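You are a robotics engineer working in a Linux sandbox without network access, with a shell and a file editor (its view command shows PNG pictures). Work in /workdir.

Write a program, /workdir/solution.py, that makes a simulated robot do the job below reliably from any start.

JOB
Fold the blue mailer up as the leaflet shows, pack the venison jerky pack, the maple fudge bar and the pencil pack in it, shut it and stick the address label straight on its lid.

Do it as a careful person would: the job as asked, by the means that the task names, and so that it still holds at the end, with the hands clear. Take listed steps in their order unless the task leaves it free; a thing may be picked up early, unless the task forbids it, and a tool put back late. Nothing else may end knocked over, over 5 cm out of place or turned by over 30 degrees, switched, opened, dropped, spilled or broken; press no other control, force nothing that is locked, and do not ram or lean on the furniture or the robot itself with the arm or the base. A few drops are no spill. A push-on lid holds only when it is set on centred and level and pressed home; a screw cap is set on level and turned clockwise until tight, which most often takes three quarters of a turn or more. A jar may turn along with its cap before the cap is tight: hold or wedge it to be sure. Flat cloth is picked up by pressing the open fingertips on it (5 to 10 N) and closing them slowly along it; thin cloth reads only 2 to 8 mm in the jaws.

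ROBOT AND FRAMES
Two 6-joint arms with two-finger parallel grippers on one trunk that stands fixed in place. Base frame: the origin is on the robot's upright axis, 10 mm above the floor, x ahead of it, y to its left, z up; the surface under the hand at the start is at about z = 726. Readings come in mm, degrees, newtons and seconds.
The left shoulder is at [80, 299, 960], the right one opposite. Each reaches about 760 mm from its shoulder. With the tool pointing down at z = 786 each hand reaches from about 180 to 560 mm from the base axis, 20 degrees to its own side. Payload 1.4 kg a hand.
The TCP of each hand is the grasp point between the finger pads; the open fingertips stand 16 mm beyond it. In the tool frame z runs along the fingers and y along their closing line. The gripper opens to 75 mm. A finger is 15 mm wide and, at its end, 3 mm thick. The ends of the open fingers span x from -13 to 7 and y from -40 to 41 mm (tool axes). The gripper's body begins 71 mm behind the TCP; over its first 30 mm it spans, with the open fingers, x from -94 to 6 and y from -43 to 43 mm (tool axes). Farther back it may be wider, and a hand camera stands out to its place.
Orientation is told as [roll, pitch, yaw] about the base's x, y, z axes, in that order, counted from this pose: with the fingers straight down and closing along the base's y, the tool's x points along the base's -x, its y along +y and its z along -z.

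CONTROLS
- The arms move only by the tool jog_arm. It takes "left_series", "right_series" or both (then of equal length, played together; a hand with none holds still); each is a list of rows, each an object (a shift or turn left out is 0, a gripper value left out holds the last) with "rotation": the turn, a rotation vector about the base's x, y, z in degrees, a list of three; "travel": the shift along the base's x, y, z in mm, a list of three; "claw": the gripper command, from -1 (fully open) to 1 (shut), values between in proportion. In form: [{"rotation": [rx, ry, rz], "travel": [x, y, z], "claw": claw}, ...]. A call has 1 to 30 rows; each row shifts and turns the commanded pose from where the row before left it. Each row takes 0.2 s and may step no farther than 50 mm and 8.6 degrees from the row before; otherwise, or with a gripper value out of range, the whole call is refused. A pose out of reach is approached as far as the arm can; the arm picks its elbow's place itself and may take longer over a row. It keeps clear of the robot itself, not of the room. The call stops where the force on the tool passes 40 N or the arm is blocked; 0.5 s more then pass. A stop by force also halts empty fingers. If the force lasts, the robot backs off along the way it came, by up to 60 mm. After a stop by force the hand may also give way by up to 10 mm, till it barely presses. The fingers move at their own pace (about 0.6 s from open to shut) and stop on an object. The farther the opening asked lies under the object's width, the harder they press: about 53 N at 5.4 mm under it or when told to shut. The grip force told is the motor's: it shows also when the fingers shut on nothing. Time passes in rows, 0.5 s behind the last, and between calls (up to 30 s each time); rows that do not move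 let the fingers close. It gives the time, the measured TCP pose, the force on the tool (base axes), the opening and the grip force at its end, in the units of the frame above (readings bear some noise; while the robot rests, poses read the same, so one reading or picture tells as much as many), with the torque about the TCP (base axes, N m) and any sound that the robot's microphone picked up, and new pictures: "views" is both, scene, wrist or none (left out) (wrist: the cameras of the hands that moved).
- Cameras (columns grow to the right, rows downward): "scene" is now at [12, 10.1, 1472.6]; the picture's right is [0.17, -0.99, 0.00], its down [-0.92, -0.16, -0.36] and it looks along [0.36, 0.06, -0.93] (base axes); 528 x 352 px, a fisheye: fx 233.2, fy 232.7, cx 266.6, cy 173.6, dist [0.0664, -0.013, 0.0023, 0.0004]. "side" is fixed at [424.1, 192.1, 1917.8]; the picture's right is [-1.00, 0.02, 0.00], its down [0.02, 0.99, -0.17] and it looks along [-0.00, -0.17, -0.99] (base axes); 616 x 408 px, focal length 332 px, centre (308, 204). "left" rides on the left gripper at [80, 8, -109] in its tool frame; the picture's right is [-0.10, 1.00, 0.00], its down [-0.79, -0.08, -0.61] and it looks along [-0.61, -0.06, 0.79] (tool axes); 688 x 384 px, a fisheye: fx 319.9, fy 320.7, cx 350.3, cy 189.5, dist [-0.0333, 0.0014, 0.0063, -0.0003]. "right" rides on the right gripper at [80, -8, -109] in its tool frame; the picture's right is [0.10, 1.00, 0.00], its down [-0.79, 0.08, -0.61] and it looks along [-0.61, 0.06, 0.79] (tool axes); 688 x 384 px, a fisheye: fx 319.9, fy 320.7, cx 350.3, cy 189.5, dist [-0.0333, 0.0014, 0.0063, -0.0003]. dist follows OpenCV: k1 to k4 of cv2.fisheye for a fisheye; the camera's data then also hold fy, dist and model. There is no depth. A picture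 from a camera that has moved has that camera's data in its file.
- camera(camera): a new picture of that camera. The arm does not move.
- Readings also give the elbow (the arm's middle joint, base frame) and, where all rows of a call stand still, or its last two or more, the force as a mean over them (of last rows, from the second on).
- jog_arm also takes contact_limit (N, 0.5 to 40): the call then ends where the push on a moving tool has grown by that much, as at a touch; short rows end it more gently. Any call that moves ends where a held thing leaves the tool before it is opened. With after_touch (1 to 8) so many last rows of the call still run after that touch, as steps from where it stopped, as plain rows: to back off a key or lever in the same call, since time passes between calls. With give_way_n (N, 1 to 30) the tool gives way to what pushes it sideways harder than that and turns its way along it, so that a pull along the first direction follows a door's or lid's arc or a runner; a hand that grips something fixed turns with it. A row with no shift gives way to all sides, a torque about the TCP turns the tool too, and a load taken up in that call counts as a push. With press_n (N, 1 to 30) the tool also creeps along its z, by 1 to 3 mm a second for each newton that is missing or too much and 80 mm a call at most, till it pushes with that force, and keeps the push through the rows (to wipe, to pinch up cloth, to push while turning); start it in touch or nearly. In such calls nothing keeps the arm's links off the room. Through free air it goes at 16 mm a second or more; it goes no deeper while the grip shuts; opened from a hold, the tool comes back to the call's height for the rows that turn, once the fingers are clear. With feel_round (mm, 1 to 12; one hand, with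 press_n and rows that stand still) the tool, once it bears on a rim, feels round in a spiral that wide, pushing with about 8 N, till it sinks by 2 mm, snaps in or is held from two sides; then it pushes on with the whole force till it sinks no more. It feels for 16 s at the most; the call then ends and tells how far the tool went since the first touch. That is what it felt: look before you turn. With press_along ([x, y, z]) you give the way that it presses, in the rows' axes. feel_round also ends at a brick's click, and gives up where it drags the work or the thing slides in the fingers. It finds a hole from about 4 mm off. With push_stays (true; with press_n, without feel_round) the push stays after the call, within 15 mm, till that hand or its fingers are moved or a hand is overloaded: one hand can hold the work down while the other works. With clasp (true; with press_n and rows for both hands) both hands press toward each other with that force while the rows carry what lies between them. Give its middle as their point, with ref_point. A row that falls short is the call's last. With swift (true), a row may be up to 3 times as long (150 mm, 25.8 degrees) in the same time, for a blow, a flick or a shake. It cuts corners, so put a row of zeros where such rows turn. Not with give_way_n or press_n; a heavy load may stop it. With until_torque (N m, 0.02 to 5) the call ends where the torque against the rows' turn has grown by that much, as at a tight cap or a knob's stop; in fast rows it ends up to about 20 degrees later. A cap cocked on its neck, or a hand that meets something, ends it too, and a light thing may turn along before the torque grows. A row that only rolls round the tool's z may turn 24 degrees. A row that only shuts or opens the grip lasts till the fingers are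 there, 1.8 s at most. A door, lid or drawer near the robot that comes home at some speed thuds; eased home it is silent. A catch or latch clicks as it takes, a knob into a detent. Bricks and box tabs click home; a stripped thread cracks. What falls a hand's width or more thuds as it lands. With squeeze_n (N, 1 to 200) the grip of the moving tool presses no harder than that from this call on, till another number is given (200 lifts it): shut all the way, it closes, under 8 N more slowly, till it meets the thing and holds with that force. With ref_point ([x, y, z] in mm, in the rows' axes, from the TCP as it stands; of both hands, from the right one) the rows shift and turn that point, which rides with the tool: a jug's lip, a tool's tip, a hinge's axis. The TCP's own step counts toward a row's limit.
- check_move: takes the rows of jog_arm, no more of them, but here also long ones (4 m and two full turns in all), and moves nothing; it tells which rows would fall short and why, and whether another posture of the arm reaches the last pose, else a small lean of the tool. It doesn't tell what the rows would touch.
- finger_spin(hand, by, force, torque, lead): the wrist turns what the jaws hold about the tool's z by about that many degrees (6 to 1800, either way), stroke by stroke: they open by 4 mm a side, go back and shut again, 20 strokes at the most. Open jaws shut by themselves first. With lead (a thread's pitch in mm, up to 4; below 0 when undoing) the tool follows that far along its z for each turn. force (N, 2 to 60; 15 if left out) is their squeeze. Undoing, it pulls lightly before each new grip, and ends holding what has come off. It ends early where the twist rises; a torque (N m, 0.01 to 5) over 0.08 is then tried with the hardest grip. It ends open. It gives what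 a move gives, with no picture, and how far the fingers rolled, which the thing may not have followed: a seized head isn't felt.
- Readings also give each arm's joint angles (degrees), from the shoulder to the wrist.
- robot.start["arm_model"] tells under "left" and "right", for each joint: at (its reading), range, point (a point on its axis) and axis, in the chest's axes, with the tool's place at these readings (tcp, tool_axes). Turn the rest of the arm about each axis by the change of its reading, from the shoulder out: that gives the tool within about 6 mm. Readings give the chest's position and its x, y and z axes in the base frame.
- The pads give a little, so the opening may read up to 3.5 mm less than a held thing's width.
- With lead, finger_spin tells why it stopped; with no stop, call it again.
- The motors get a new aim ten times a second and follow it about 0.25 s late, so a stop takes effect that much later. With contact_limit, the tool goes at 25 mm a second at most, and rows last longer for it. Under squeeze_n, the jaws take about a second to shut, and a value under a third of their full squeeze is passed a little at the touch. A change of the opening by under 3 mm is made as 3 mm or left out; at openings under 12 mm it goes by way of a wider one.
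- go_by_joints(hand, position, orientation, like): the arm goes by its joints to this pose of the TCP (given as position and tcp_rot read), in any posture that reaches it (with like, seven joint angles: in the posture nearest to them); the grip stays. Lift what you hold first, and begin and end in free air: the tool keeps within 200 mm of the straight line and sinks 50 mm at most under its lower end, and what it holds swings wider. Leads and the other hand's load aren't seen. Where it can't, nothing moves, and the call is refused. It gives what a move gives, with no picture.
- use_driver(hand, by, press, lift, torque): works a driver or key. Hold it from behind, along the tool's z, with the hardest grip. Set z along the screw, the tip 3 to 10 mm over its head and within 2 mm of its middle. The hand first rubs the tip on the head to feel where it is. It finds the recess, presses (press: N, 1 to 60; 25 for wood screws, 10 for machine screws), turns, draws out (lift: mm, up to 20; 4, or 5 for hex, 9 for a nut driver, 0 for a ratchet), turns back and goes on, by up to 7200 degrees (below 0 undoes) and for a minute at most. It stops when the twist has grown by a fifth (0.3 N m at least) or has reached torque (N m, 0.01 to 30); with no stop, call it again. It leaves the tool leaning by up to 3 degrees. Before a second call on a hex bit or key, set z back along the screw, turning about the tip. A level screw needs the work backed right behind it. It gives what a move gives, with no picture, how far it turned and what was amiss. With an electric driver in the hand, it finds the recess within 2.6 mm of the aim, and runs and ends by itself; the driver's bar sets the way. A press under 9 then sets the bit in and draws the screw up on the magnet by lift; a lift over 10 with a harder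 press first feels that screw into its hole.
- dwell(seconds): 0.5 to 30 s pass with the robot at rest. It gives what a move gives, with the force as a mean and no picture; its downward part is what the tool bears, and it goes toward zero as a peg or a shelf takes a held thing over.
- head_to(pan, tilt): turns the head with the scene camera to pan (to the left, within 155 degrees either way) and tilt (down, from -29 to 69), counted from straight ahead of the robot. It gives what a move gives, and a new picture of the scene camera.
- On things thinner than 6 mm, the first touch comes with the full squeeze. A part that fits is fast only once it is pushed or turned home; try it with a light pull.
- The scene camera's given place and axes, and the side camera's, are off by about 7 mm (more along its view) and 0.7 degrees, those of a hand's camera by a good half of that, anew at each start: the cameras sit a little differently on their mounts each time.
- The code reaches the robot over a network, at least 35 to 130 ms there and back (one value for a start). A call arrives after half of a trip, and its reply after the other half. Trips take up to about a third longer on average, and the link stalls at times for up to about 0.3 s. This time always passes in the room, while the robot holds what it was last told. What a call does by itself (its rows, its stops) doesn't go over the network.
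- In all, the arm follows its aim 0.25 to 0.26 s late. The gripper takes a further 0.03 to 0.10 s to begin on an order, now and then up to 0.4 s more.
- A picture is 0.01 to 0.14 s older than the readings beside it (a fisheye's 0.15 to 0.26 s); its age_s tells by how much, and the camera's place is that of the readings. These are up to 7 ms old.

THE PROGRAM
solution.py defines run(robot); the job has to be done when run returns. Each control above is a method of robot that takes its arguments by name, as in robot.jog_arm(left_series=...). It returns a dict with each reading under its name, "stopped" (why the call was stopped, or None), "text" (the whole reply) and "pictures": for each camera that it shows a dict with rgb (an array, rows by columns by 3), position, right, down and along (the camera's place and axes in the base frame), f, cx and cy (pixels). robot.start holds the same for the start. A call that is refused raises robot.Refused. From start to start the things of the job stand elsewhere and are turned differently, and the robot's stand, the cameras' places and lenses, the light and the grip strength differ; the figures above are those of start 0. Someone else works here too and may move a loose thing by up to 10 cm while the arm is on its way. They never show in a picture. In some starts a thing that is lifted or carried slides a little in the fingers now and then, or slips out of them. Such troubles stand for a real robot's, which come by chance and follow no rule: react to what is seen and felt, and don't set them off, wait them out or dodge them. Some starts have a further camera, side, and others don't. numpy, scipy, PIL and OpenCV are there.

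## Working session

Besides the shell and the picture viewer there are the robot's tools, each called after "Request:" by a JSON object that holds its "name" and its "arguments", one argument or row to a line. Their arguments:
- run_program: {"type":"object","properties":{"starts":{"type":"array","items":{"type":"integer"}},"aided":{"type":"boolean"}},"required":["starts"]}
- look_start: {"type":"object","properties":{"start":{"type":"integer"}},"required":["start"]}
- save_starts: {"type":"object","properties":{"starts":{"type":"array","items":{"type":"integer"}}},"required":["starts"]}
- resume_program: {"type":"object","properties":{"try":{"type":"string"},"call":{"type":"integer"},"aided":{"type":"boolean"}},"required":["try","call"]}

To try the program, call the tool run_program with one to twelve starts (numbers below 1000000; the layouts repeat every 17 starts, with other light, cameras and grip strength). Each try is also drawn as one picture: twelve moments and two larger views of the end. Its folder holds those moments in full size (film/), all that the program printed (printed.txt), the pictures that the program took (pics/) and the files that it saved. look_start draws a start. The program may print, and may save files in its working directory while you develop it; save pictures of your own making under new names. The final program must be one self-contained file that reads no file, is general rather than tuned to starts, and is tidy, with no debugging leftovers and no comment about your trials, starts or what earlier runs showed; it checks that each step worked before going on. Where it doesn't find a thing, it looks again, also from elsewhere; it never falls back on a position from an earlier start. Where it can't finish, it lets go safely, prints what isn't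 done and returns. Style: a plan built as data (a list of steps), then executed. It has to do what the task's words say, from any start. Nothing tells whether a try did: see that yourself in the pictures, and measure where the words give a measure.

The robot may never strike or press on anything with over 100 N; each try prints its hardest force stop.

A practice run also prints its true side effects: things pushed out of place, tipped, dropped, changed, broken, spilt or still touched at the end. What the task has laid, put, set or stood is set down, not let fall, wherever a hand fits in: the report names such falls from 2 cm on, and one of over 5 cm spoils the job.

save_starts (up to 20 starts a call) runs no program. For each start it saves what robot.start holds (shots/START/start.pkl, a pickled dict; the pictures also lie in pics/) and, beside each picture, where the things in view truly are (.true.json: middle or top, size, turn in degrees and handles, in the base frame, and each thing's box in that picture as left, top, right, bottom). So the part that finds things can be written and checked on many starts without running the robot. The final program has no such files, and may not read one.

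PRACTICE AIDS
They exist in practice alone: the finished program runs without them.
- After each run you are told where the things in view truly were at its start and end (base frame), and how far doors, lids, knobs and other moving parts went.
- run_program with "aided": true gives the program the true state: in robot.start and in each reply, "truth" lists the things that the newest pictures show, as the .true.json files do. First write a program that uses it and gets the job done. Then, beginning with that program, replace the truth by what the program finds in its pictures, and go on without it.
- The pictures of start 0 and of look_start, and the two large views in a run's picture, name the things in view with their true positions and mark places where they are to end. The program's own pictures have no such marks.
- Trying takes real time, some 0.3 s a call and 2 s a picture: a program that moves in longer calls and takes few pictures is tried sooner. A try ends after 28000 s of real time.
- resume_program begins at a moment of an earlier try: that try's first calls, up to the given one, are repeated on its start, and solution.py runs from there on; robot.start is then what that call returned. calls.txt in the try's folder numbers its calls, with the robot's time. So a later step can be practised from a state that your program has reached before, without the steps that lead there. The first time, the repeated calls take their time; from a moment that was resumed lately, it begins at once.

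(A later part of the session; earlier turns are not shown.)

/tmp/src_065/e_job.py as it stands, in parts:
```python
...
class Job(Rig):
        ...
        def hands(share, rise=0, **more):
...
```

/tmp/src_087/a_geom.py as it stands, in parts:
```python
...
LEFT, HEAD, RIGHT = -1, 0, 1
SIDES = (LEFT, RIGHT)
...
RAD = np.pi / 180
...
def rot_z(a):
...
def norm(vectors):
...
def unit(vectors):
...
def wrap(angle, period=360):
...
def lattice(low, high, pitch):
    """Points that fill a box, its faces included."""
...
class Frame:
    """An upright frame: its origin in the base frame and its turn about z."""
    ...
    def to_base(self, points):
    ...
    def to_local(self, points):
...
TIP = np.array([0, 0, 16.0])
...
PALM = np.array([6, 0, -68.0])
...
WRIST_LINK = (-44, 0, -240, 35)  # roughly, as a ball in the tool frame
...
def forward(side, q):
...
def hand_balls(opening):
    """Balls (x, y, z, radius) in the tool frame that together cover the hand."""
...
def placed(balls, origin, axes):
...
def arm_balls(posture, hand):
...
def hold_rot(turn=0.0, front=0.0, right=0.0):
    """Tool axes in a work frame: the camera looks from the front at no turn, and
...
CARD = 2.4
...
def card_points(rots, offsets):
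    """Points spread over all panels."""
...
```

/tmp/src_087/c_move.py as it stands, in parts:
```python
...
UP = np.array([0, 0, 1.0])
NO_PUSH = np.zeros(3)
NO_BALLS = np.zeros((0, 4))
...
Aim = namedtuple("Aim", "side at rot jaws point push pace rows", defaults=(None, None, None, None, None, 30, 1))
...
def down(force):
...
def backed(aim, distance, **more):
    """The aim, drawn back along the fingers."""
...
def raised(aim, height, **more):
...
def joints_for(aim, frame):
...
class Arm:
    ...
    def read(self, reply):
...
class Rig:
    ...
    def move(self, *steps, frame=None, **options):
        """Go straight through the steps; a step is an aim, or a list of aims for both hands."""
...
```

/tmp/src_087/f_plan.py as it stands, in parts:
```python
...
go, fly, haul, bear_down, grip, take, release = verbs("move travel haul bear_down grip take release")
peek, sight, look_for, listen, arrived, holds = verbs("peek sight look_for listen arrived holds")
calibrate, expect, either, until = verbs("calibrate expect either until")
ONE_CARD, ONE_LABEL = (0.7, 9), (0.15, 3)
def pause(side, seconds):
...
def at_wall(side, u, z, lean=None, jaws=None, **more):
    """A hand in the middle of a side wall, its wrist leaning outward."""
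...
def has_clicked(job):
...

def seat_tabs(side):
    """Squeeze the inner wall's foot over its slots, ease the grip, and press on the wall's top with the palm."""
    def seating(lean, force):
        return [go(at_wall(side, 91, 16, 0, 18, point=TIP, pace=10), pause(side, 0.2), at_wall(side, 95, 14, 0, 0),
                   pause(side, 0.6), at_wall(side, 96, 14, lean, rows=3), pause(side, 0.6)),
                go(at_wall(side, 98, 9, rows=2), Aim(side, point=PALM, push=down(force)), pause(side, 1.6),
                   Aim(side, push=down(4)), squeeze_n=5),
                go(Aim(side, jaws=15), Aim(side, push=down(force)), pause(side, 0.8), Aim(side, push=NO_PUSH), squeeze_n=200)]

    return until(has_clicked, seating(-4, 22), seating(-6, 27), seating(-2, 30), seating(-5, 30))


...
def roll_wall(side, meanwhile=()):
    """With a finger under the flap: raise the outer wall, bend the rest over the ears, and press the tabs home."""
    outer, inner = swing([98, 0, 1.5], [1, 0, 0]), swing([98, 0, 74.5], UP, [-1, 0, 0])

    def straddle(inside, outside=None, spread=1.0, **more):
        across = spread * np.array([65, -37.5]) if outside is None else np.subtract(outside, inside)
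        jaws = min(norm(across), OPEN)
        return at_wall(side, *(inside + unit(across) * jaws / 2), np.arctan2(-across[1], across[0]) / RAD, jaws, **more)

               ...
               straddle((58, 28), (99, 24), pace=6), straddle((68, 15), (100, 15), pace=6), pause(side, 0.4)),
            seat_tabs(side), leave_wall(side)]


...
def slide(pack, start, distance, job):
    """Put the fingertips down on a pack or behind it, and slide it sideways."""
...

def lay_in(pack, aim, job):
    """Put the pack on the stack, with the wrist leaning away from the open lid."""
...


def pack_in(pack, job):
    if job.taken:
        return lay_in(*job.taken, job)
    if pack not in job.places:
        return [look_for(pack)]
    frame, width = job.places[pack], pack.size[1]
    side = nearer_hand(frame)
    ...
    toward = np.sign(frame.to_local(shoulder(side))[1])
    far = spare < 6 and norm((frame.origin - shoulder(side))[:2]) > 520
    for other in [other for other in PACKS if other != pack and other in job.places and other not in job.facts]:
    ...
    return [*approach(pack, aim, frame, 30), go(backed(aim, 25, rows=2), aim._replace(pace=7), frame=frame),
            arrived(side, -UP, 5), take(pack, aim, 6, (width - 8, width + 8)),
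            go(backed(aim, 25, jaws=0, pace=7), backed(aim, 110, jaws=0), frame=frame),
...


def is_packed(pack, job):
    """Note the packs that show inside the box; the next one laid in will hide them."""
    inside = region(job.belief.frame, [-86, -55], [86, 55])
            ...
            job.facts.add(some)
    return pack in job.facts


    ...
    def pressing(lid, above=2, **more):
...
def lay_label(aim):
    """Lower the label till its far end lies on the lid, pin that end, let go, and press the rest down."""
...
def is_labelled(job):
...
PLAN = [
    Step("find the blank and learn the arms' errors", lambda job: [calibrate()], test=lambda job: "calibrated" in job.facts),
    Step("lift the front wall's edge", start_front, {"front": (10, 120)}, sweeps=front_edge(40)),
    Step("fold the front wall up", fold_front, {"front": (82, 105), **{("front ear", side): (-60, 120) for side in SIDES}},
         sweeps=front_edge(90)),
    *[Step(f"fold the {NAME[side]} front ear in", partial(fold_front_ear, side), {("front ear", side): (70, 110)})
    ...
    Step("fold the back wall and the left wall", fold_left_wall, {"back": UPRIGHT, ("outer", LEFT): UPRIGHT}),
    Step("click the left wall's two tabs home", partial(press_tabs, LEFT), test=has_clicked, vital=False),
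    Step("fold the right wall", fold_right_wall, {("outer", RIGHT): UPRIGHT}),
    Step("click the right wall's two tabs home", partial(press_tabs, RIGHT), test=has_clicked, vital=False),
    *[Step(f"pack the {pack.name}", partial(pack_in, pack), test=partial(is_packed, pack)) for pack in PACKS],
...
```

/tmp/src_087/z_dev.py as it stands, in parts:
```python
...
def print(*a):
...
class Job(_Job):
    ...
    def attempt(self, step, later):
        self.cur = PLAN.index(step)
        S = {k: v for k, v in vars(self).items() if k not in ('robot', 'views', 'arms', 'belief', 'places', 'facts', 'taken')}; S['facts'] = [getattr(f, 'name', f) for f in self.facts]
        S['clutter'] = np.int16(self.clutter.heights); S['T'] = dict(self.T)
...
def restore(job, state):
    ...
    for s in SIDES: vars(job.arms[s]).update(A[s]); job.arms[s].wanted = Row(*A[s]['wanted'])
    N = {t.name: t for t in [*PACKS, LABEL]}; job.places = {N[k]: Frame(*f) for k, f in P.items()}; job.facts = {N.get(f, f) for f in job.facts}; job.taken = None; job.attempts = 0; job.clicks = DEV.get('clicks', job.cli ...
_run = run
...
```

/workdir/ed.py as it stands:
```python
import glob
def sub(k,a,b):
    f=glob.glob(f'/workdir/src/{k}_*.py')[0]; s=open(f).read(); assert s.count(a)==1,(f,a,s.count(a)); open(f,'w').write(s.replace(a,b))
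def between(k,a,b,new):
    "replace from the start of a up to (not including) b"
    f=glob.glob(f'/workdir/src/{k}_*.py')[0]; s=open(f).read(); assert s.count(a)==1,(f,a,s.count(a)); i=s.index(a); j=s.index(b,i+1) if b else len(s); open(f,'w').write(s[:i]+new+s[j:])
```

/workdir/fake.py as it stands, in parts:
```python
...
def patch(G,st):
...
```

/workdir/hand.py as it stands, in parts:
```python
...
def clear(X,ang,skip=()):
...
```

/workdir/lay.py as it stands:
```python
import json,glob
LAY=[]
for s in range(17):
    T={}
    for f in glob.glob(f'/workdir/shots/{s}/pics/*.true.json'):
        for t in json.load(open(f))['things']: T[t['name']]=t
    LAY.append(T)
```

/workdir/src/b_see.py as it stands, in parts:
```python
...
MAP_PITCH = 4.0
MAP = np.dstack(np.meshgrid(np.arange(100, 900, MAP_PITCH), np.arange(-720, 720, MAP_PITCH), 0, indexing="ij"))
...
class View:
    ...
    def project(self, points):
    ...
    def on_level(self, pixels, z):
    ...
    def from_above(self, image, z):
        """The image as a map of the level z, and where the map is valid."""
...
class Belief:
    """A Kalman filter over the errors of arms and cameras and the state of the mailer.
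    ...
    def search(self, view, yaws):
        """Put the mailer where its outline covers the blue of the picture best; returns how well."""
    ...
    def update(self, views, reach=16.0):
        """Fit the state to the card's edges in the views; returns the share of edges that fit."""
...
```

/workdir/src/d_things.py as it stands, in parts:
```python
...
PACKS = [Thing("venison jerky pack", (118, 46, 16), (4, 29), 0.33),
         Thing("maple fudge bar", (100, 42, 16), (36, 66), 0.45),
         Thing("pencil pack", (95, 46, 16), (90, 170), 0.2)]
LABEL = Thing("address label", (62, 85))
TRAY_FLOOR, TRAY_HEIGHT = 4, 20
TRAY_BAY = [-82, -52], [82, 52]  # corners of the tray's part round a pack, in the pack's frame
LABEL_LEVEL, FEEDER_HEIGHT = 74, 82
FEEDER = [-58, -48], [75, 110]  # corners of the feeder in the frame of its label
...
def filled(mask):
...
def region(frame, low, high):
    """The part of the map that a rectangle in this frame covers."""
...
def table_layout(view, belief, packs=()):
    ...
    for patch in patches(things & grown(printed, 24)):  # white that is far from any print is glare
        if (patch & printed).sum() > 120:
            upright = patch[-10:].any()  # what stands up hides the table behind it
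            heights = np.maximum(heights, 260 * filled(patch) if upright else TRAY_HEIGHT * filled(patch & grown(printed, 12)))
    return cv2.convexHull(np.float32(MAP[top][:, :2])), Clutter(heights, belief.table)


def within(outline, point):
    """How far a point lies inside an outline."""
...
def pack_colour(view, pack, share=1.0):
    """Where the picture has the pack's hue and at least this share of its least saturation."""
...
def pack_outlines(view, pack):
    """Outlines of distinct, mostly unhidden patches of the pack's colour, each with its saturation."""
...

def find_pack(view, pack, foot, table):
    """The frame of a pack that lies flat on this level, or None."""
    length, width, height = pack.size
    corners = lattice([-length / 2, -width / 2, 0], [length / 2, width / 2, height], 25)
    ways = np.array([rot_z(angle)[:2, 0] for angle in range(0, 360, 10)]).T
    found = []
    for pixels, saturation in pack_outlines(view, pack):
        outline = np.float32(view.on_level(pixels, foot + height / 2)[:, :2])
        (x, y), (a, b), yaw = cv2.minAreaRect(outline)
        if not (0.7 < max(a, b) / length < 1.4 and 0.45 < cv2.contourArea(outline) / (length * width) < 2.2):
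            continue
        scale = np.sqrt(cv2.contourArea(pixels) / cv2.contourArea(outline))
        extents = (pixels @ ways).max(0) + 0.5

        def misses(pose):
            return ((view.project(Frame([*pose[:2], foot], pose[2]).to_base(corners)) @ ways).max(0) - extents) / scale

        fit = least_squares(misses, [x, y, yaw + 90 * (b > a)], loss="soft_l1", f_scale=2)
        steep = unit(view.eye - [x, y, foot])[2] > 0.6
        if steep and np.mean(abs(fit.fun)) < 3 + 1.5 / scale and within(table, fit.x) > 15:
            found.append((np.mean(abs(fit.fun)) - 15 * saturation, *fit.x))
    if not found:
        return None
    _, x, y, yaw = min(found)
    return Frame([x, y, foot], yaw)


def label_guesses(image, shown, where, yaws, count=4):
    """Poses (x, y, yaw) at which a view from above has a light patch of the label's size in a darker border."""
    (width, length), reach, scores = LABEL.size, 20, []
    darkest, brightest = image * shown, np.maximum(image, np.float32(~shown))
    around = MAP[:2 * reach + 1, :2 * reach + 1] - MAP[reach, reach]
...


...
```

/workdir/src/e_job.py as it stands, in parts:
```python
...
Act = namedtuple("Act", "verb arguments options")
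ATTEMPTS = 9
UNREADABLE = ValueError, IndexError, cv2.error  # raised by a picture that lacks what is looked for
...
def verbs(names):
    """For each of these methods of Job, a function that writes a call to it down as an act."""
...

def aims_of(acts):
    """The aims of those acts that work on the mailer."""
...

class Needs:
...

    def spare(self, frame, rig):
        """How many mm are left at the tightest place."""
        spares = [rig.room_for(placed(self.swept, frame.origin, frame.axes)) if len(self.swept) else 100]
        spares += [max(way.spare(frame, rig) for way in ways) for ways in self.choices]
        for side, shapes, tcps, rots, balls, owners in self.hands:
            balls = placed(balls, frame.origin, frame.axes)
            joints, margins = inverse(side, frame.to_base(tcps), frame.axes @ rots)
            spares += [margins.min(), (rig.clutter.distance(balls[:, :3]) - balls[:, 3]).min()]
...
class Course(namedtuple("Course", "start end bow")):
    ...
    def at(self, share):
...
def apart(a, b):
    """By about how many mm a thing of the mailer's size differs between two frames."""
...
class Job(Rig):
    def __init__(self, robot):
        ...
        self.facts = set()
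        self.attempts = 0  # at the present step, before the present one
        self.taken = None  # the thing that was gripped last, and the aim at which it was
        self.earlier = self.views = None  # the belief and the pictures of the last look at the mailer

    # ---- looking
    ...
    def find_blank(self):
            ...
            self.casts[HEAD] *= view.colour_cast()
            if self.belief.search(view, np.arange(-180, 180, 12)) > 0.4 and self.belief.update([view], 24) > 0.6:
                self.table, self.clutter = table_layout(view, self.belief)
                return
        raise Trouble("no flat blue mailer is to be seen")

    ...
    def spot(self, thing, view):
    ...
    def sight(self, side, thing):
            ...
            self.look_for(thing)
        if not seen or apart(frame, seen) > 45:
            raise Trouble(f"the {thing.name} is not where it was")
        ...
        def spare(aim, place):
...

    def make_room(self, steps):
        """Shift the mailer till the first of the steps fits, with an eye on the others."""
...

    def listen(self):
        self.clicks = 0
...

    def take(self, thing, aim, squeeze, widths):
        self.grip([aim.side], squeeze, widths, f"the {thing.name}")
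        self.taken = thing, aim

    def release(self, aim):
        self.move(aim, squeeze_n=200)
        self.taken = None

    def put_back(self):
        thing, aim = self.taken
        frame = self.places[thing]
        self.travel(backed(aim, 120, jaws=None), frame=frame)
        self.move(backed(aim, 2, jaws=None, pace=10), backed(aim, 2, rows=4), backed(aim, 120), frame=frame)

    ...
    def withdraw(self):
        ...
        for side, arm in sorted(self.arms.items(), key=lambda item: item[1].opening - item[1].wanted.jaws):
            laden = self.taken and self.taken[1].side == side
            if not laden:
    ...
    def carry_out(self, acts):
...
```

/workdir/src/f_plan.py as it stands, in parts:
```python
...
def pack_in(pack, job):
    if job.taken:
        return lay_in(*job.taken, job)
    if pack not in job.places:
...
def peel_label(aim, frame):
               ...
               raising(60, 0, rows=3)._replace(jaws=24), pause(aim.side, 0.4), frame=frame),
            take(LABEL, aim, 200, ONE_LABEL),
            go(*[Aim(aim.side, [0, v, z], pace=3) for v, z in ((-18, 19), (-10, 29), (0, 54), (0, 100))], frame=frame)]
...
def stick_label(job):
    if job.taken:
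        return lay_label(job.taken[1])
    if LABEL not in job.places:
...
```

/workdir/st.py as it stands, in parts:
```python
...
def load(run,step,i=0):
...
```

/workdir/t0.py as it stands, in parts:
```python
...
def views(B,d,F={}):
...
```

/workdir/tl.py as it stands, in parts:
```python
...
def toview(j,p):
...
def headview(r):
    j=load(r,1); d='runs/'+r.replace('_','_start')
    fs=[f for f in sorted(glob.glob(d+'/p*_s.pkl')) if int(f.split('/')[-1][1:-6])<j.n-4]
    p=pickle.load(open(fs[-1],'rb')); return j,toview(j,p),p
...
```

View /workdir/v/a.png

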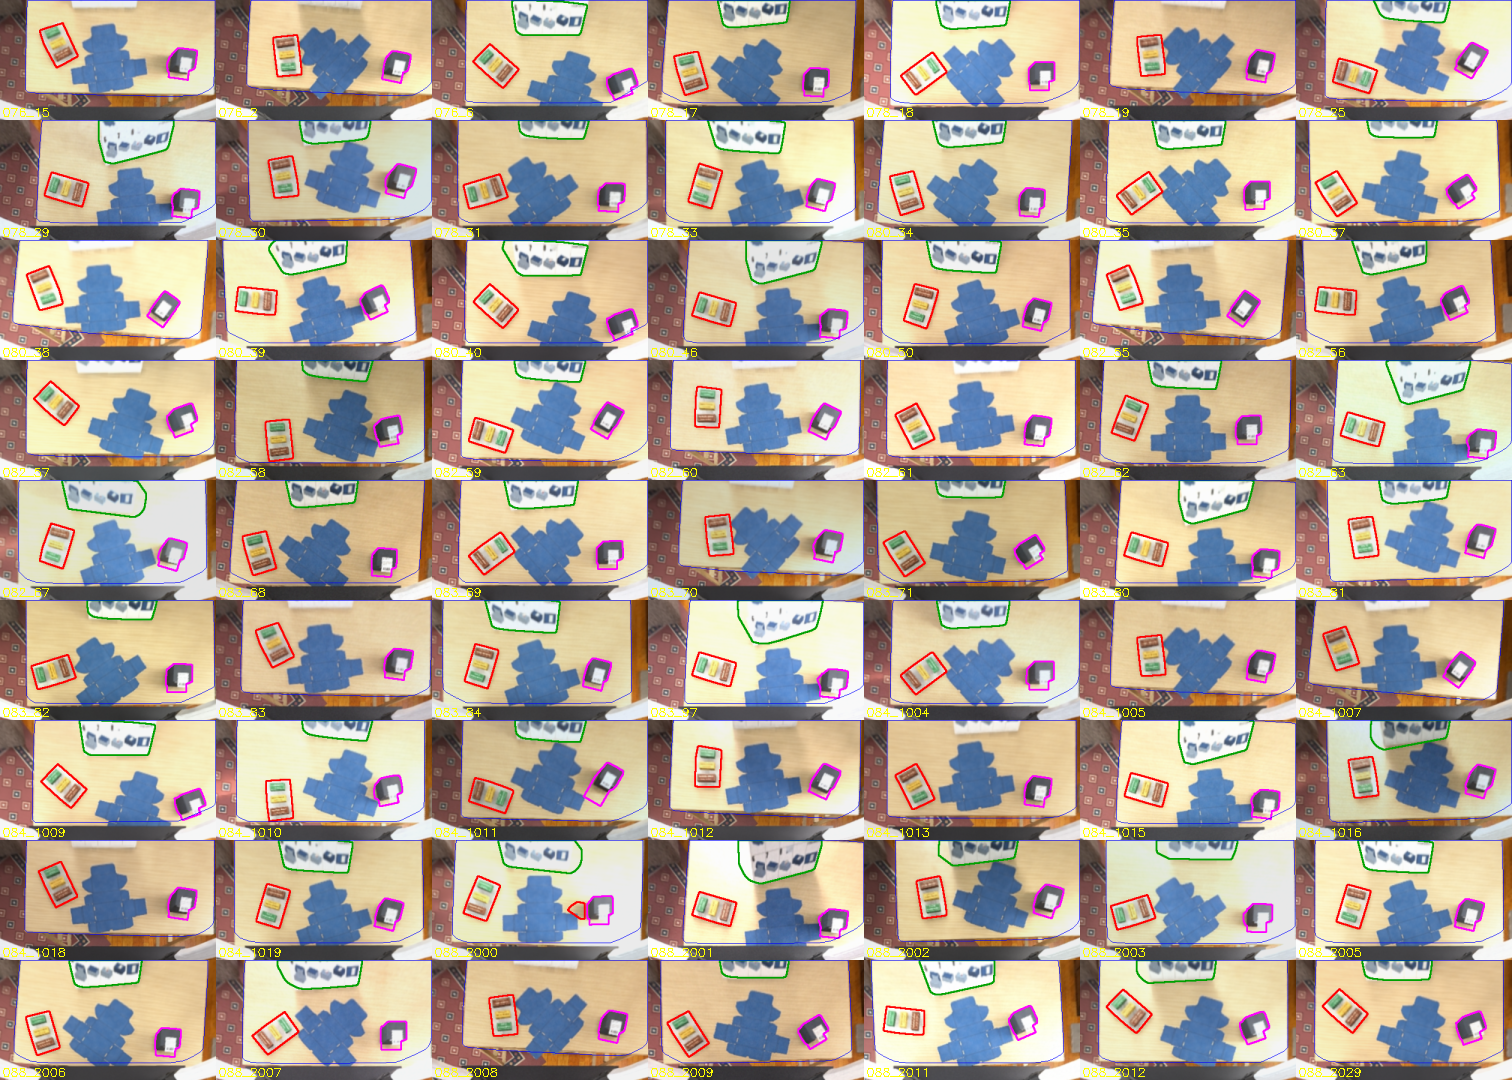

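```bash
cd /workdir && cat > /tmp/e1.py <<'EOF'
from ed import *
between('d','        if (patch & printed).sum() > 120:','    return cv2.convexHull(np.float32(MAP[top]','''        if (patch & printed).sum() > 120 and patch[-10:].any():  # what stands up hides the table behind it
            heights = np.maximum(heights, LEAFLET_HEIGHT * filled(patch))
''')
sub('d','LABEL_LEVEL, FEEDER_HEIGHT = 74, 82','LABEL_LEVEL, FEEDER_HEIGHT, LEAFLET_HEIGHT = 74, 82, 260')
between('d','def find_pack(','def label_guesses','''def find_pack(view, pack, foot, table):
    """The frame of a pack that lies on this level, or None.  If it stands on its
    long edge, the frame is raised by as much as the pack's top is."""
    length, width, height = pack.size
    ways = np.array([rot_z(angle)[:2, 0] for angle in range(0, 360, 10)]).T
    found = []
    for pixels, saturation in pack_outlines(view, pack):
        outline = np.float32(view.on_level(pixels, foot + height / 2)[:, :2])
        (x, y), (a, b), yaw = cv2.minAreaRect(outline)
        if not (0.7 < max(a, b) / length < 1.4 and 0.4 < cv2.contourArea(outline) / (length * width) < 2.2):
            continue
        scale = np.sqrt(cv2.contourArea(pixels) / cv2.contourArea(outline))
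        extents = (pixels @ ways).max(0) + 0.5
        steep = unit(view.eye - [x, y, foot])[2] > 0.6

        def misses(pose, corners):
            return ((view.project(Frame([*pose[:2], foot], pose[2]).to_base(corners)) @ ways).max(0) - extents) / scale

        for across, tall in ((width, height), (height, width)):
            corners = lattice([-length / 2, -across / 2, 0], [length / 2, across / 2, tall], 25)
            fit = least_squares(misses, [x, y, yaw + 90 * (b > a)], loss="soft_l1", f_scale=2, args=[corners])
            miss = np.mean(abs(fit.fun)) + 1.5 * (tall > height)
            if steep and miss < 3 + 1.5 / scale and within(table, fit.x) > 15:
                found.append((miss - 15 * saturation, tall - height, *fit.x))
    if not found:
        return None
    _, rise, x, y, yaw = min(found)
    return Frame([x, y, foot + rise], yaw)


''')
# needs elsewhere
between('e','def aims_of(acts):','    def spare(self, frame, rig):','''def aims_of(acts, frame=None):
    """The aims of those acts that work in the given frame, or else on the mailer."""
    for verb, arguments, options in acts:
        if verb == "until":
            yield from aims_of(arguments[1], frame)
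        elif verb in ("move", "travel") and options.get("frame") is frame:
            for step in arguments:
                yield from [step] if isinstance(step, Aim) else step


class Needs:
    """The reach and the room that acts need round the mailer, and round the other things that they work on."""

    def __init__(self, acts, swept=NO_BALLS):
        self.swept = swept
        self.choices = [[*map(Needs, ways)] for verb, ways, _ in acts if verb == "either"]
        self.elsewhere = [arm_balls(forward(aim.side, joints_for(aim, frame)[0]), hand_balls(round(aim.jaws)))
                          for frame in {options["frame"] for _, _, options in acts if "frame" in options}
                          for aim in aims_of(acts, frame) if aim.rot is not None]
        self.hands = []
        for side in SIDES:
            aims = itertools.accumulate(
                [Aim(side, jaws=0, point=TIP), *[aim for aim in aims_of(acts) if aim.side == side]],
                lambda before, aim: Aim(*[old if new is None else new for old, new in zip(before, aim)]))
            poses = [(np.vstack([hand_balls(round(aim.jaws)), WRIST_LINK]), aim.at - aim.rot @ aim.point, aim.rot)
                     for aim in aims if aim.at is not None and aim.rot is not None]
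            if poses:
                balls = np.vstack([placed(*pose) for pose in poses])
                kept = np.unique(balls // 10, axis=0, return_index=True)[1]
                self.hands.append((side, *map(np.array, zip(*poses)), balls[kept], kept // len(poses[0][0])))

''')
sub('e','''for ways in self.choices]
        for side, shapes''','''for ways in self.choices]
        if self.elsewhere:
            spares.append(rig.card_gap(np.vstack(self.elsewhere), frame) - 15)
        for side, shapes''')
sub('e','''    def make_room(self, steps):''','''    def card_gap(self, balls, frame):
        """How far balls would stay from the mailer if it were at this frame."""
        card = cKDTree(self.belief.frame.to_local(card_points(*self.belief.poses())))
        return (card.query(frame.to_local(balls[:, :3]), distance_upper_bound=120)[0] - balls[:, 3]).min(initial=100)

    def make_room(self, steps):''')
sub('e','''        self.move(aim, squeeze_n=200)
        self.taken = None
''','''        self.move(aim, squeeze_n=200)
        self.set_down.add(self.taken[0])
        self.taken = None
''')
sub('e','''        self.attempts = 0  #''','''        self.set_down = set()  # the things that were let go of in their places
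        self.attempts = 0  #''')
sub('e','''    def listen(self):''','''    def note(self, fact):
        self.facts.add(fact)

    def listen(self):''')
between('f','def lay_in(','def pack_in(','''def stack_height(job):
    return CARD + sum(pack.size[2] for pack in PACKS if pack in job.facts)


def grip_widths(pack):
    return pack.size[1] - 8, pack.size[1] + 8


def set_down(pack, laid):
    return [go(raised(laid, 12, pace=15)), holds(laid.side, grip_widths(pack), f"the {pack.name}"),
            go(laid._replace(pace=4)), release(Aim(laid.side, jaws=pack.size[1] + 9, rows=4)),
            go(backed(laid, 20, pace=8), backed(laid, 120 - laid.at[2]))]


def lay_in(pack, aim, job):
    """Bring the pack in low over a side wall and put it on the stack, with the wrist leaning away from the open lid."""
    side = aim.side
    laid = Aim(side, np.array([0, 7, stack_height(job) + aim.at[2] + 5]),
               hold_rot(side * 90, 12, side * np.arcsin(abs(aim.rot[0, 2])) / RAD), point=TIP)
    still_held = holds(side, grip_widths(pack), f"the {pack.name}")
    return [fly(laid._replace(at=np.array([side * 190, -25, 118])), load=[(x, 0, 12, 24) for x in (-40, 0, 40)], room=18),
            still_held, peek(-side, HEAD), go(laid._replace(at=np.array([0, 3, 118]))), still_held, *set_down(pack, laid)]


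def showing_inside(pack, view, job):
    """The places in the mailer's frame at which the pack shows on top of the stack, if enough of it does."""
    frame, (length, width, height) = job.belief.frame, pack.size
    colour, shown = view.from_above(pack_colour(view, pack), job.belief.table + stack_height(job) + height)
    places = frame.to_local(MAP[(colour > 0) & shown & region(frame, [-86, -55], [86, 55])])[:, :2]
    return places if len(places) * MAP_PITCH ** 2 > 0.3 * length * width else places[:0]


def lay_anew(pack, places, job):
    """Pick up a pack that has slipped into the box, and set it down properly."""
    (u, v), (a, b), yaw = cv2.minAreaRect(np.float32(places))
    side = RIGHT if u > 10 else LEFT
    laid = Aim(side, np.array([0, 7, stack_height(job) + 9]), hold_rot(side * 90, 8, side * 10), point=TIP)
    found = laid._replace(at=np.array([np.clip(u, -45, 45), np.clip(v, -4, 10), stack_height(job) + 5]))
    found = found._replace(rot=rot_z(np.clip(wrap(yaw + 90 * (b > a), 180), -4, 4)) @ laid.rot)
    return [fly(raised(found, 110, jaws=pack.size[1] + 20)), peek(-side, HEAD), go(raised(found, 40), found._replace(pace=7)),
            take(pack, laid._replace(at=4 * UP), 6, grip_widths(pack)), go(raised(found, 12, pace=7)), *set_down(pack, laid)]


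''')
sub('f','''    if pack not in job.places:
        return [look_for(pack)]
    frame, width''','''    for some in PACKS:
        if job.views and some not in job.facts and len(places := showing_inside(some, job.views[1], job)):
            return lay_anew(some, places, job)
    if pack not in job.places:
        return [look_for(pack)]
    frame, width''')
sub('f','''    far = spare < 6''','''    if frame.origin[2] > job.belief.table + TRAY_HEIGHT:  # on its edge: tip it over
        return slide(pack, [0, -24 * toward, 3], 50 * toward, job)
    far = spare < 6''')
sub('f','arrived(side, -UP, 5), take(pack, aim, 6, (width - 8, width + 8)),','arrived(side, -UP, 5 if job.attempts < 3 else 20), take(pack, aim, 6, grip_widths(pack)),')
between('f','    """Note the packs that show inside','    return pack in job.facts','''    """Note the packs that were set down and show inside the box; the next one laid in will hide them.
    One that has slipped in counts only when it cannot be picked up again."""
    for some in PACKS:
        settled = not job.taken and (some in job.set_down or job.attempts > 5)
        if settled and any(len(showing_inside(some, view, job)) for view in job.views):
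            job.facts.add(some)
''')
sub('e','''        self.views = None
        self.carry_out(step.acts(self))''','''        acts, self.views = step.acts(self), None
        self.carry_out(acts)''')
# tabs
sub('f','''    return until(has_clicked, seating(-4, 22), seating(-6, 27), seating(-2, 30), seating(-5, 30))''',
'''    return [until(has_clicked, seating(-4, 22), seating(-6, 27), seating(-2, 30), seating(-5, 30)),
            pressing(20), note(("pressed home", side))]''')
sub('f','''    def seating(lean, force):''','''    def pressing(force):
        return go(Aim(side, jaws=15), Aim(side, point=PALM, push=down(force)), pause(side, 0.8), Aim(side, push=NO_PUSH),
                  squeeze_n=200)

    def seating(lean, force):''')
sub('f','''                go(Aim(side, jaws=15), Aim(side, push=down(force)), pause(side, 0.8), Aim(side, push=NO_PUSH), squeeze_n=200)]''','''                pressing(force)]''')
sub('f','''def seat_tabs(side):''','''def is_seated(side, job):
    return has_clicked(job) and ("pressed home", side) in job.facts


def seat_tabs(side):''')
s=open('src/f_plan.py').read().replace('            seat_tabs(side), leave','            *seat_tabs(side), leave').replace('LEFT), test=has_clicked','LEFT), test=partial(is_seated, LEFT)').replace('RIGHT), test=has_clicked','RIGHT), test=partial(is_seated, RIGHT)'); open('src/f_plan.py','w').write(s)
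EOF
./py /tmp/e1.py; sed -n 1,22p src/f_plan.py; sed -n '/    def resolve/,/    def settle/p' src/c_move.py; cat all.sh
```

```text
# ---------------------------------------------------------------- the acts of each step

go, fly, haul, bear_down, grip, take, release = verbs("move travel haul bear_down grip take release")
peek, sight, look_for, listen, arrived, holds = verbs("peek sight look_for listen arrived holds")
calibrate, expect, either, until = verbs("calibrate expect either until")
ONE_CARD, ONE_LABEL = (0.7, 9), (0.15, 3)


def pause(side, seconds):
    return Aim(side, rows=round(5 * seconds))


def swing(hinge, flat, up=UP):
    """Places on a flap that turns about its hinge from `flat` toward `up`, or `behind` it."""
    def place(angle, radius, behind=0.0):
        c, s = np.cos(angle * RAD), np.sin(angle * RAD)
        return hinge + np.multiply(flat, radius * c + behind * s) + np.multiply(up, radius * s - behind * c)

    return place

    def resolve(self, aim, last, frame):
        """An aim's start and end in the base frame, each as place of the point, axes and push."""
        point = last.point if aim.point is None else np.array(aim.point, float)
        arm = forward(aim.side, self.belief.from_reading(aim.side, last.reading, last.push))
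        start = arm.tcp + arm.rot @ point, arm.rot, last.push
        end = (start[0] if aim.at is None else frame.to_base(aim.at),
               start[1] if aim.rot is None else frame.axes @ aim.rot,
               start[2] if aim.push is None else frame.axes @ aim.push)
        return start, end, last._replace(point=point, jaws=last.jaws if aim.jaws is None else aim.jaws)

    def rows_for(self, steps, frame):
        """Rows for straight moves through the steps, and the least margin of the joints."""
        last = {side: arm.wanted for side, arm in self.arms.items()}
        rows, margins = [], []
        for step in steps:
            aims = [step] if isinstance(step, Aim) else step
            legs = [(aim, *self.resolve(aim, last[aim.side], frame)) for aim in aims]
            count = int(np.ceil(max(
                max(aim.rows, norm(b[0] - a[0]) / aim.pace, norm(to_rotvec(b[1] @ a[1].T)) / 6, norm(b[2] - a[2]) / 9)
                for aim, a, b, _ in legs) - 0.02))
            for share in np.arange(1, count + 1) / count:
                for aim, a, b, row in legs:
                    rot = from_rotvec(share * to_rotvec(b[1] @ a[1].T)) @ a[1]
                    place, push = a[0] + share * (b[0] - a[0]), a[2] + share * (b[2] - a[2])
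                    joints, margin = inverse(aim.side, place - rot @ row.point, rot)
                    last[aim.side] = row._replace(reading=self.belief.to_reading(aim.side, joints, push), push=push)
                    margins.append(margin)
                rows.append({aim.side: last[aim.side] for aim in aims})
        return rows, min(margins)

    def move(self, *steps, frame=None, **options):
        """Go straight through the steps; a step is an aim, or a list of aims for both hands."""
        rows, margin = self.rows_for(steps, frame or self.belief.frame)
        if margin < -6:
            raise Trouble("a move would leave the arm's reach")
        self.play(rows, **options)

    def clearance_test(self, side, opening, load=NO_BALLS):
        """A function that tells how far the arm stays from everything at given joint angles."""
        card, others = cKDTree(card_points(*self.belief.poses())), self.balls(-side)
        hand = np.vstack([hand_balls(round(opening)), load])

        def clearance(joints):
            balls = arm_balls(forward(side, joints), hand)
            centres = balls[:, :3]
            distances = (card.query(centres, distance_upper_bound=120)[0], self.clutter.distance(centres),
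                         centres[:, 2] - self.belief.table)
            return min((distances - balls[:, 3]).min(), gap(balls, others) - 10, self.belief.leeway(side, joints, hand)[1])

        return clearance

    def route(self, side, goal, clearance, room):
        """Joint angles, row by row, of a short way that keeps `room` from everything."""
        limits = JOINT_RANGE.T + [[6], [-6]]
        corners = straight = np.linspace(self.belief.from_reading(side, self.arms[side].wanted.reading, NO_PUSH), goal, 4)
        at_start, at_goal = clearance(corners[0]), clearance(goal)
        best = None
        for attempt in range(400):
            trial = corners.copy()
            if attempt:
                which = (slice(1, 2), slice(2, 3), slice(1, 3))[attempt % 3]
                inward = (straight - corners)[which] * self.random.uniform(0, 0.5, 6) * (attempt % 2)
                jitter = self.random.normal(0, 2 + 16 * self.random.random() ** 2, 6)
                trial[which] = np.clip(trial[which] + inward + jitter, *limits)
            way = np.vstack([joint_steps(side, a, b) for a, b in zip(trial, trial[1:])])
            gone = np.cumsum(norm(np.diff(way, axis=0, prepend=trial[:1]) * [1, 1, 1, 0.5, 0.5, 0.4]))
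            needed = np.minimum(room, np.minimum(at_start + gone, at_goal + gone[-1] - gone) - 4)
            lack = np.maximum(needed - [clearance(joints) for joints in way], 0)
            cost = np.sum(lack + lack ** 2 / 2) + gone[-1]
            if best is None or cost < best[0]:
                best, corners = (cost, way, lack.max()), trial
            if best[2] < 3 + attempt / 40 and not 0 < attempt < 60:
                return best[1]
        raise Trouble("there is no free way for the arm")

    def travel(self, *aims, frame=None, room=25, load=NO_BALLS):
        """Take hands through free air to their aims, one after the other.  One that is in the other's way goes first."""
        trips = []
        for aim in aims:
            _, (place, rot, _), row = self.resolve(aim, self.arms[aim.side].wanted, frame or self.belief.frame)
            goal, margin = inverse(aim.side, place - rot @ row.point, rot)
            if margin < -6:
                raise Trouble("a pose is out of reach")
            between_arms = gap(arm_balls(forward(aim.side, goal), hand_balls(round(row.jaws))), self.balls(-aim.side))
            trips.append((max(0, 35 - between_arms), aim.side, row, goal))
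        for _, side, row, goal in sorted(trips, key=lambda trip: trip[0]):
            arm = self.arms[side]
            way = self.route(side, goal, self.clearance_test(side, max(row.jaws, arm.opening), load), room)
            readings = [self.belief.to_reading(side, joints, NO_PUSH) for joints in [*way, goal, goal]]
            self.play({side: row._replace(reading=reading, push=NO_PUSH)} for reading in readings)
            if arm.adrift or norm(arm.lag) > 7:
                self.settle(side)


def joint_steps(side, start, end):
    """Joint angles after start, up to end, about a brisk row apart."""
    poses = [forward(side, joints) for joints in np.linspace(start, end, 4)]
    rows = max(max(norm(b.tcp - a.tcp) / 40, norm(cv2.Rodrigues(b.rot @ a.rot.T)[0].T)[0] / (7.5 * RAD))
               for a, b in zip(poses, poses[1:]))
    return np.linspace(start, end, int(3 * rows) + 2)[1:]
export OMP_NUM_THREADS=1 OPENBLAS_NUM_THREADS=1
python3 mk.py && (python3 fake.py 0 1 2 3 4 5 6 7 8 > /tmp/a.txt & python3 fake.py 9 10 11 12 13 14 15 16 > /tmp/b.txt; wait; cat /tmp/a.txt /tmp/b.txt | cut -c1-330)
```

```bash
cd /workdir && cat > /tmp/e1.py <<'EOF'
from ed import *
sub('f','calibrate, expect, either, until = verbs("calibrate expect either until")','calibrate, expect, either, until, note = verbs("calibrate expect either until note")')
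sub('f','''            pressing(20), note(''','''            go(at_wall(side, 96, 9, -3, 18, point=TIP, rows=2)), pressing(20), note(''')
sub('d','long edge, the frame is raised by as much as the pack\'s top is."""','long edge, the frame is raised to its middle."""')
sub('d','''        for across, tall in ((width, height), (height, width)):''','''        for across, tall, rise in ((width, height, 0), (height, width, width / 2)):''')
sub('d','+ 1.5 * (tall > height)','+ 1.5 * (rise > 0)')
sub('d','saturation, tall - height, *fit.x','saturation, rise, *fit.x')
sub('f','''    if frame.origin[2] > job.belief.table + TRAY_HEIGHT:  # on its edge: tip it over
        return slide(pack, [0, -24 * toward, 3], 50 * toward, job)
''','')
sub('f','''    if far:
''','''    if far or frame.origin[2] > job.belief.table + TRAY_HEIGHT:  # the same push tips over one that stands on edge
''')
sub('f','''    for some in PACKS:
        if job.views and some not in job.facts and len(places := showing_inside(some, job.views[1], job)):
''','''    for some, view in itertools.product(PACKS, job.views or ()):
        if some not in job.facts and view.side == HEAD and len(places := showing_inside(some, view, job)):
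''')
between('f','    (u, v), (a, b), yaw = cv2.minAreaRect(np.float32(places))','def pack_in(','''    u, v = np.clip(cv2.minAreaRect(np.float32(places))[0], [-45, -4], [45, 10])
    side, mailer = RIGHT if u > 10 else LEFT, job.belief.frame
    aim = Aim(side, 4 * UP, hold_rot(side * 90, 8, side * 10), point=TIP)
    found, laid = [aim._replace(at=aim.at + place) for place in ([u, v, stack_height(job)], [0, 7, stack_height(job) + 5])]
    return [fly(raised(found, 110, jaws=pack.size[1] + 20)), peek(-side, HEAD), go(raised(found, 40), found._replace(pace=7)),
            take(pack, aim, Frame(mailer.to_base(found.at - aim.at), mailer.yaw), 6, grip_widths(pack)),
            go(raised(found, 25, pace=7)), *set_down(pack, laid)]


''')
sub('f','take(pack, aim, 6, grip_widths(pack)),','take(pack, aim, frame, 6, grip_widths(pack)),')
sub('f','take(LABEL, aim, 200, ONE_LABEL)','take(LABEL, aim, frame, 200, ONE_LABEL)')
sub('f','return lay_in(*job.taken, job)','return lay_in(job.taken.thing, job.taken.aim, job)')
sub('f','lay_label(job.taken[1])','lay_label(job.taken.aim)')
sub('e','self.taken[1].side == side','self.taken.aim.side == side')
sub('e','self.set_down.add(self.taken[0])','self.set_down.add(self.taken.thing)')
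sub('e','''    def take(self, thing, aim, squeeze, widths):''','''    def take(self, thing, aim, frame, squeeze, widths):''')
sub('e','self.taken = thing, aim\n','self.taken = Hold(thing, aim, frame)\n')
sub('e','''        thing, aim = self.taken
        frame = self.places[thing]
''','''        _, aim, frame = self.taken
''')
sub('e','backed(aim, 2, rows=4), backed(aim, 120), frame=frame)','backed(aim, 2, jaws=60, rows=4), backed(aim, 120, jaws=60), frame=frame)')
sub('e','self.taken = None  # the thing that was gripped last, and the aim at which it was','self.taken = None  # the hold on a thing that is being carried')
sub('e','ATTEMPTS = 9','Hold = namedtuple("Hold", "thing aim frame")\nATTEMPTS = 9')
sub('z',"'facts', 'taken')}","'facts', 'taken', 'set_down')}")
sub('z',"job.taken = None; job.attempts = 0;","job.taken = None; job.set_down = set(job.facts); job.attempts = 0;")
EOF
./py /tmp/e1.py; python3 mk.py tries=9; cat > pk.py <<'EOF'
"""audit of pack/label perception and carry routes on saved runs"""
import os; os.environ['OMP_NUM_THREADS']=os.environ['OPENBLAS_NUM_THREADS']='1'
from tl import *
from multiprocessing import Pool
def last_views(j,d,n):
    fs=[f for f in sorted(glob.glob(d+'/p*.pkl')) if int(f.split('/')[-1][1:-6])<=n][-3:]
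    return [pickle.load(open(f,'rb')) for f in fs]
def one(d):
    r=d[5:].replace('_start','_'); o=[]; hs=[]
    try: j=load(r,13)
    except IndexError: return ''
    for f in sorted(glob.glob(d+'/p*.pkl')):
        p=pickle.load(open(f,'rb'))
        if p['step'] not in (13,14,15) or p['side']==RIGHT: continue
        v=toview(j,p)
        for k in PACKS:
            F=j.spot(k,v); t=p['T'][k.name]
            if F and F.origin[2]>j.belief.table+20 and np.linalg.norm(np.subtract(t['centre'],p['T']['blue mailer']['centre']))>110: o.append('edge:%s:%s'%(k.name[:3],f[-10:-4]))
    for s in (13,14,15,16):
        try: j=load(r,s)
        except IndexError: continue
        j.views=[toview(j,p) for p in last_views(j,d,j.n)]
        for k in PACKS:
            if k not in j.facts and any(len(showing_inside(k,v,j)) for v in j.views): o.append('false in %d %s'%(s,k.name[:3]))
        if s<16:
            j.grip=j.arrived=lambda *a:None; acts=PLAN[s].acts(j); K=[i for i,a in enumerate(acts) if 'load' in a.options]
            if K:
                sp=Needs(acts).spare(j.belief.frame,j); j.carry_out(acts[:K[0]]); j.arms[LEFT].opening=42; j.trace.clear(); j.carry_out(acts[K[0]:K[0]+1]); hs.append('%d/%d'%(max(t[2][2] for t in j.trace)-j.belief.table,sp))
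        if s>13:
            top=max((k for k in PACKS if k in j.facts),key=lambda k:j.T[k.name]['centre'][2]); j.facts.discard(top)
            a=[len(showing_inside(top,v,j))*16/top.size[0]/top.size[1] for v in j.views]
            if a[1]<.5: o.append('weak %d %s'%(s,np.round(a,1)))
    if glob.glob(d+'/state_21*'):
        j=load(r,21); j.views=[toview(j,p) for p in last_views(j,d,j.n)]
        if is_labelled(j): o.append('label early')
        P=last_views(j,d,9999); j.belief.mean=P[0]['mean']; j.views=[toview(j,p) for p in P]
        if not is_labelled(j): o.append('label missed')
    return ' '.join([r,*hs,*o])
with Pool(2) as p: print(*p.map(one,sorted(glob.glob('runs/'+sys.argv[1]+'_start*'))),sep=' | ')
EOF
time python3 pk.py '08[2348]'
```

```text
082_55 196/85 144/85 | 082_56 141/85 145/85 153/85 | 082_57 139/38 140/68 | 082_58 139/68 139/68 139/66 | 082_59 137/47 137/49 137/49 | 082_60 144/52 168/79 | 082_61 141/71 136/72 135/72 | 082_62 138/85 146/85 185/82 | 082_63 137/26 137/29 137/29 | 082_67 142/45 137/73 137/73 | 083_68 133/82 135/82 143/82 | 083_69 140/59 140/62 140/62 | 083_70 156/46 147/33 147/27 | 083_71 145/85 145/85 152/85 | 083_80 137/28 137/31 137/31 | 083_81 144/28 138/-12 138/-12 | 083_82 138/52 138/53 138/53 | 083_83 147/48 143/85 | 083_84 152/72 142/74 137/85 | 083_97 137/25 137/28 137/28 | 084_1004 141/58 141/60 141/60 | 084_1005 155/49 147/37 147/36 | 084_1007 152/58 143/52 |  | 084_1010 139/74 139/74 139/61 | 084_1011 137/60 137/61 137/21 | 084_1012 145/26 192/82 | 084_1013 142/75 137/76 136/76 | 084_1015 137/26 137/28 137/28 | 084_1016 145/27 138/29 138/29 | 084_1018 142/53 170/85 | 084_1019 159/66 139/56 136/85 | 088_2000 135/36 139/37 140/-24 weak 16 [2. 0. 0.] | 088_2001 135/-35 edge:map:p502_s edge:map:p514_s edge:map:p526_s edge:map:p550_s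 edge:map:p574_s edge:map:p586_s | 088_2002 140/16 139/18 138/18 | 088_2003 138/55 138/57 138/57 | 088_2005 145/85 137/85 136/85 | 088_2006 133/85 138/84 149/84 | 088_2007 140/70 140/72 140/69 | 088_2008 173/58 146/22 145/23 | 088_2009 146/85 146/85 148/85 | 088_2011 141/85 144/85 | 088_2012 136/58 144/58 141/85 | 088_2029 135/59 135/82 140/82
real	2m0.995s
user	3m28.733s
sys	0m3.642s
```

```bash
cd /workdir && cat > /tmp/e1.py <<'EOF'
from ed import *
sub('d','+ 1.5 * (rise > 0)','+ (1 + 0.5 / scale) * (rise > 0)')
EOF
./py /tmp/e1.py; python3 mk.py tries=9; cat > /tmp/q5.py <<'EOF'
from tl import *
for r,k,lo in (('088_2001',1,485),('088_2000',2,403)):
    j=load(r,13); o=[]
    for f in sorted(glob.glob('runs/'+r.replace('_','_start')+'/p*.pkl')):
        if not lo<int(f.split('/')[-1][1:-6])<lo+70 or f[-5]=='r': continue
        p=pickle.load(open(f,'rb')); F=j.spot(PACKS[k],toview(j,p))
        if F or f[-5]=='s': o.append((f[-9:-4],F and np.int32(F.origin-[0,0,j.belief.table]).tolist()))
    print(r,o)
o=[]
for d in sorted(glob.glob('runs/08[02348]_start*')):
    p=pickle.load(open(sorted(glob.glob(d+'/p*_s.pkl'))[0],'rb')); j.belief=Belief(p['mounts']); v=toview(j,p)
    a=j.belief.search(v,np.arange(-180,180,12)); b=j.belief.update([v],24); t=p['T'].get('blue mailer'); F=j.belief.frame
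    o.append((a,b,np.linalg.norm(F.origin[:2]-t['centre'][:2]),abs(wrap(F.yaw-t['yaw']))))
print(len(o),np.min(o,0).round(2).tolist(),np.max(o,0).round(2).tolist())
EOF
./py /tmp/q5.py; cat exp/t1.py | head -30; ls exp
```

```text
088_2001 [('494_s', None), ('502_s', [519, 455, 4]), ('506_s', None), ('510_l', [515, 454, 4]), ('514_s', [517, 454, 4]), ('518_s', None), ('526_s', [510, 447, 25]), ('530_s', None), ('534_l', [516, 455, 4]), ('538_s', [518, 455, 4]), ('542_s', None), ('550_s', [512, 449, 25]), ('554_s', None)]
088_2000 [('406_s', None), ('411_l', [462, 235, 4]), ('420_s', [448, 230, 4]), ('442_s', None), ('459_s', None)]
52 [0.51, 0.86, 0.76, 0.02] [0.94, 1.0, 16.85, 1.02]
def experiment(job):
    play=job.play; done={}
    def P(rows,**k):
        rows=list(rows)
        if job.taken and job.taken[0] in PACKS and len(rows)>3:
            i=PACKS.index(job.taken[0]); done[i]=done.get(i,0)+1; s=job.taken[1].side
            if done[i]==(1,2,2)[i]:
                n=int(len(rows)*(0.8,0.55,1)[i]); play(rows[:n],**k); w=job.arms[s].wanted; log('!! DROP')
                play([{s:w._replace(jaws=60)}]*2+[{s:w}]); return play(rows[n:],**k)
        play(rows,**k)
    Job.play=lambda self,rows,**k:P(rows,**k)
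    for step in job.perform(PLAN[13:]): print('Not done:', step.name)
c1.py
cal11.py
cal16.py
cal3.py
e1.py
e2.py
e3.py
e4.py
e5.py
e5_old.py
e6.py
e7.py
lib0.py
lib1.py
state.py
t1.py
x1.py
x2.py
```

```bash
cd /workdir && grep -n "is_packed\|facts\|taken\|look_for\|calibrate\|def \|clicks" fake.py | cut -c1-220
```

```text
8:    def __init__(s,st):
10:    def jog_arm(s,**k):
20:    def camera(s,**k): s.pics+=1; return dict(s.r)
22:def patch(G,st):
25:    def cal(s):
26:        s.overview(); s.belief.mean[84:88]=[*fr('blue mailer').origin,L['blue mailer']['yaw']]; s.facts.add('calibrated'); s.earlier=s.belief.mean.copy(); e=EDGE.get(st,212); x=LEAF.get(st,780)
29:        def box(F,lo,hi,h): p=F.to_local(M)[...,:2]; H[((p>lo)&(p<hi)).all(-1)]=h
34:        s.places={t:s.spot(t,V(0)) for t in G['PACKS']+[G['LABEL']]}; s.clicks=2
36:    J.calibrate=cal; B.update=lambda *a:1; B.agreement=lambda *a:1; J.holds=lambda *a:None
38:        def __init__(s,side,*a): s.side=side
39:        def mask_robot(s,*a): pass
43:    def look(s,t):
45:    J.look_for=look; rel=J.release
46:    def release(s,a): s.facts.add(s.taken[0]); rel(s,a)
50:            if t.name in p.name: P[i]=p._replace(test=lambda j,t=t:t in j.facts)
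```

```bash
cd /workdir && cat > /tmp/e1.py <<'EOF'
from ed import *
sub('d','''            miss = np.mean(abs(fit.fun)) + (1 + 0.5 / scale) * (rise > 0)
            if steep and miss < 3 + 1.5 / scale and within(table, fit.x) > 15:
                found.append((miss - 15 * saturation, rise, *fit.x))''','''            miss = np.mean(abs(fit.fun))
            if steep and miss < 3 + 1.5 / scale and within(table, fit.x) > 15 and not (rise and view.side == HEAD):
                found.append((miss + rise / 8 - 15 * saturation, rise, *fit.x))''')
sub('d','''If it stands on its
    long edge, the frame is raised to its middle."""''','''If a hand's
    camera shows that it stands on its long edge, the frame is raised to its middle."""''')
sub('e','if not seen or apart(frame, seen) > 45:','if not seen or apart(frame, seen) > 45 or abs(frame.origin[2] - seen.origin[2]) > 10:')
sub('e','np.arange(-180, 180, 12)) > 0.4','np.arange(-180, 180, 12)) > 0.3')
EOF
./py /tmp/e1.py; sed -n 36,52p fake.py | cut -c1-250
```

```text
    J.calibrate=cal; B.update=lambda *a:1; B.agreement=lambda *a:1; J.holds=lambda *a:None
    class V:
        def __init__(s,side,*a): s.side=side
        def mask_robot(s,*a): pass
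    G['View']=V; B.place=lambda *a:None
    W={t.name:fr(t.name,74 if 'label' in t.name else 4) for t in G['PACKS']+[G['LABEL']]}
    J.spot=lambda s,t,v:Frame(W[t.name].origin,W[t.name].yaw)
    def look(s,t):
        s.overview(); f=W[t.name]; a=np.sign(f.axes[0,1]); W[t.name]=Frame(f.to_base([0,-a*72,0]),f.yaw); s.places[t]=s.spot(t,0); G['log']('   drag to 0 0 0 PULL')
    J.look_for=look; rel=J.release
    def release(s,a): s.facts.add(s.taken[0]); rel(s,a)
    J.release=release; P=G['PLAN']
    for i,p in enumerate(P):
        for t in G['PACKS']+[G['LABEL']]:
            if t.name in p.name: P[i]=p._replace(test=lambda j,t=t:t in j.facts)
        if 'right wall\'s two' in p.name: P[i]=p._replace(test=lambda j,i=i:j.cur==i)
    if os.path.exists('/workdir/fake2.py'): exec(open('/workdir/fake2.py').read(),dict(locals(),np=np))
```

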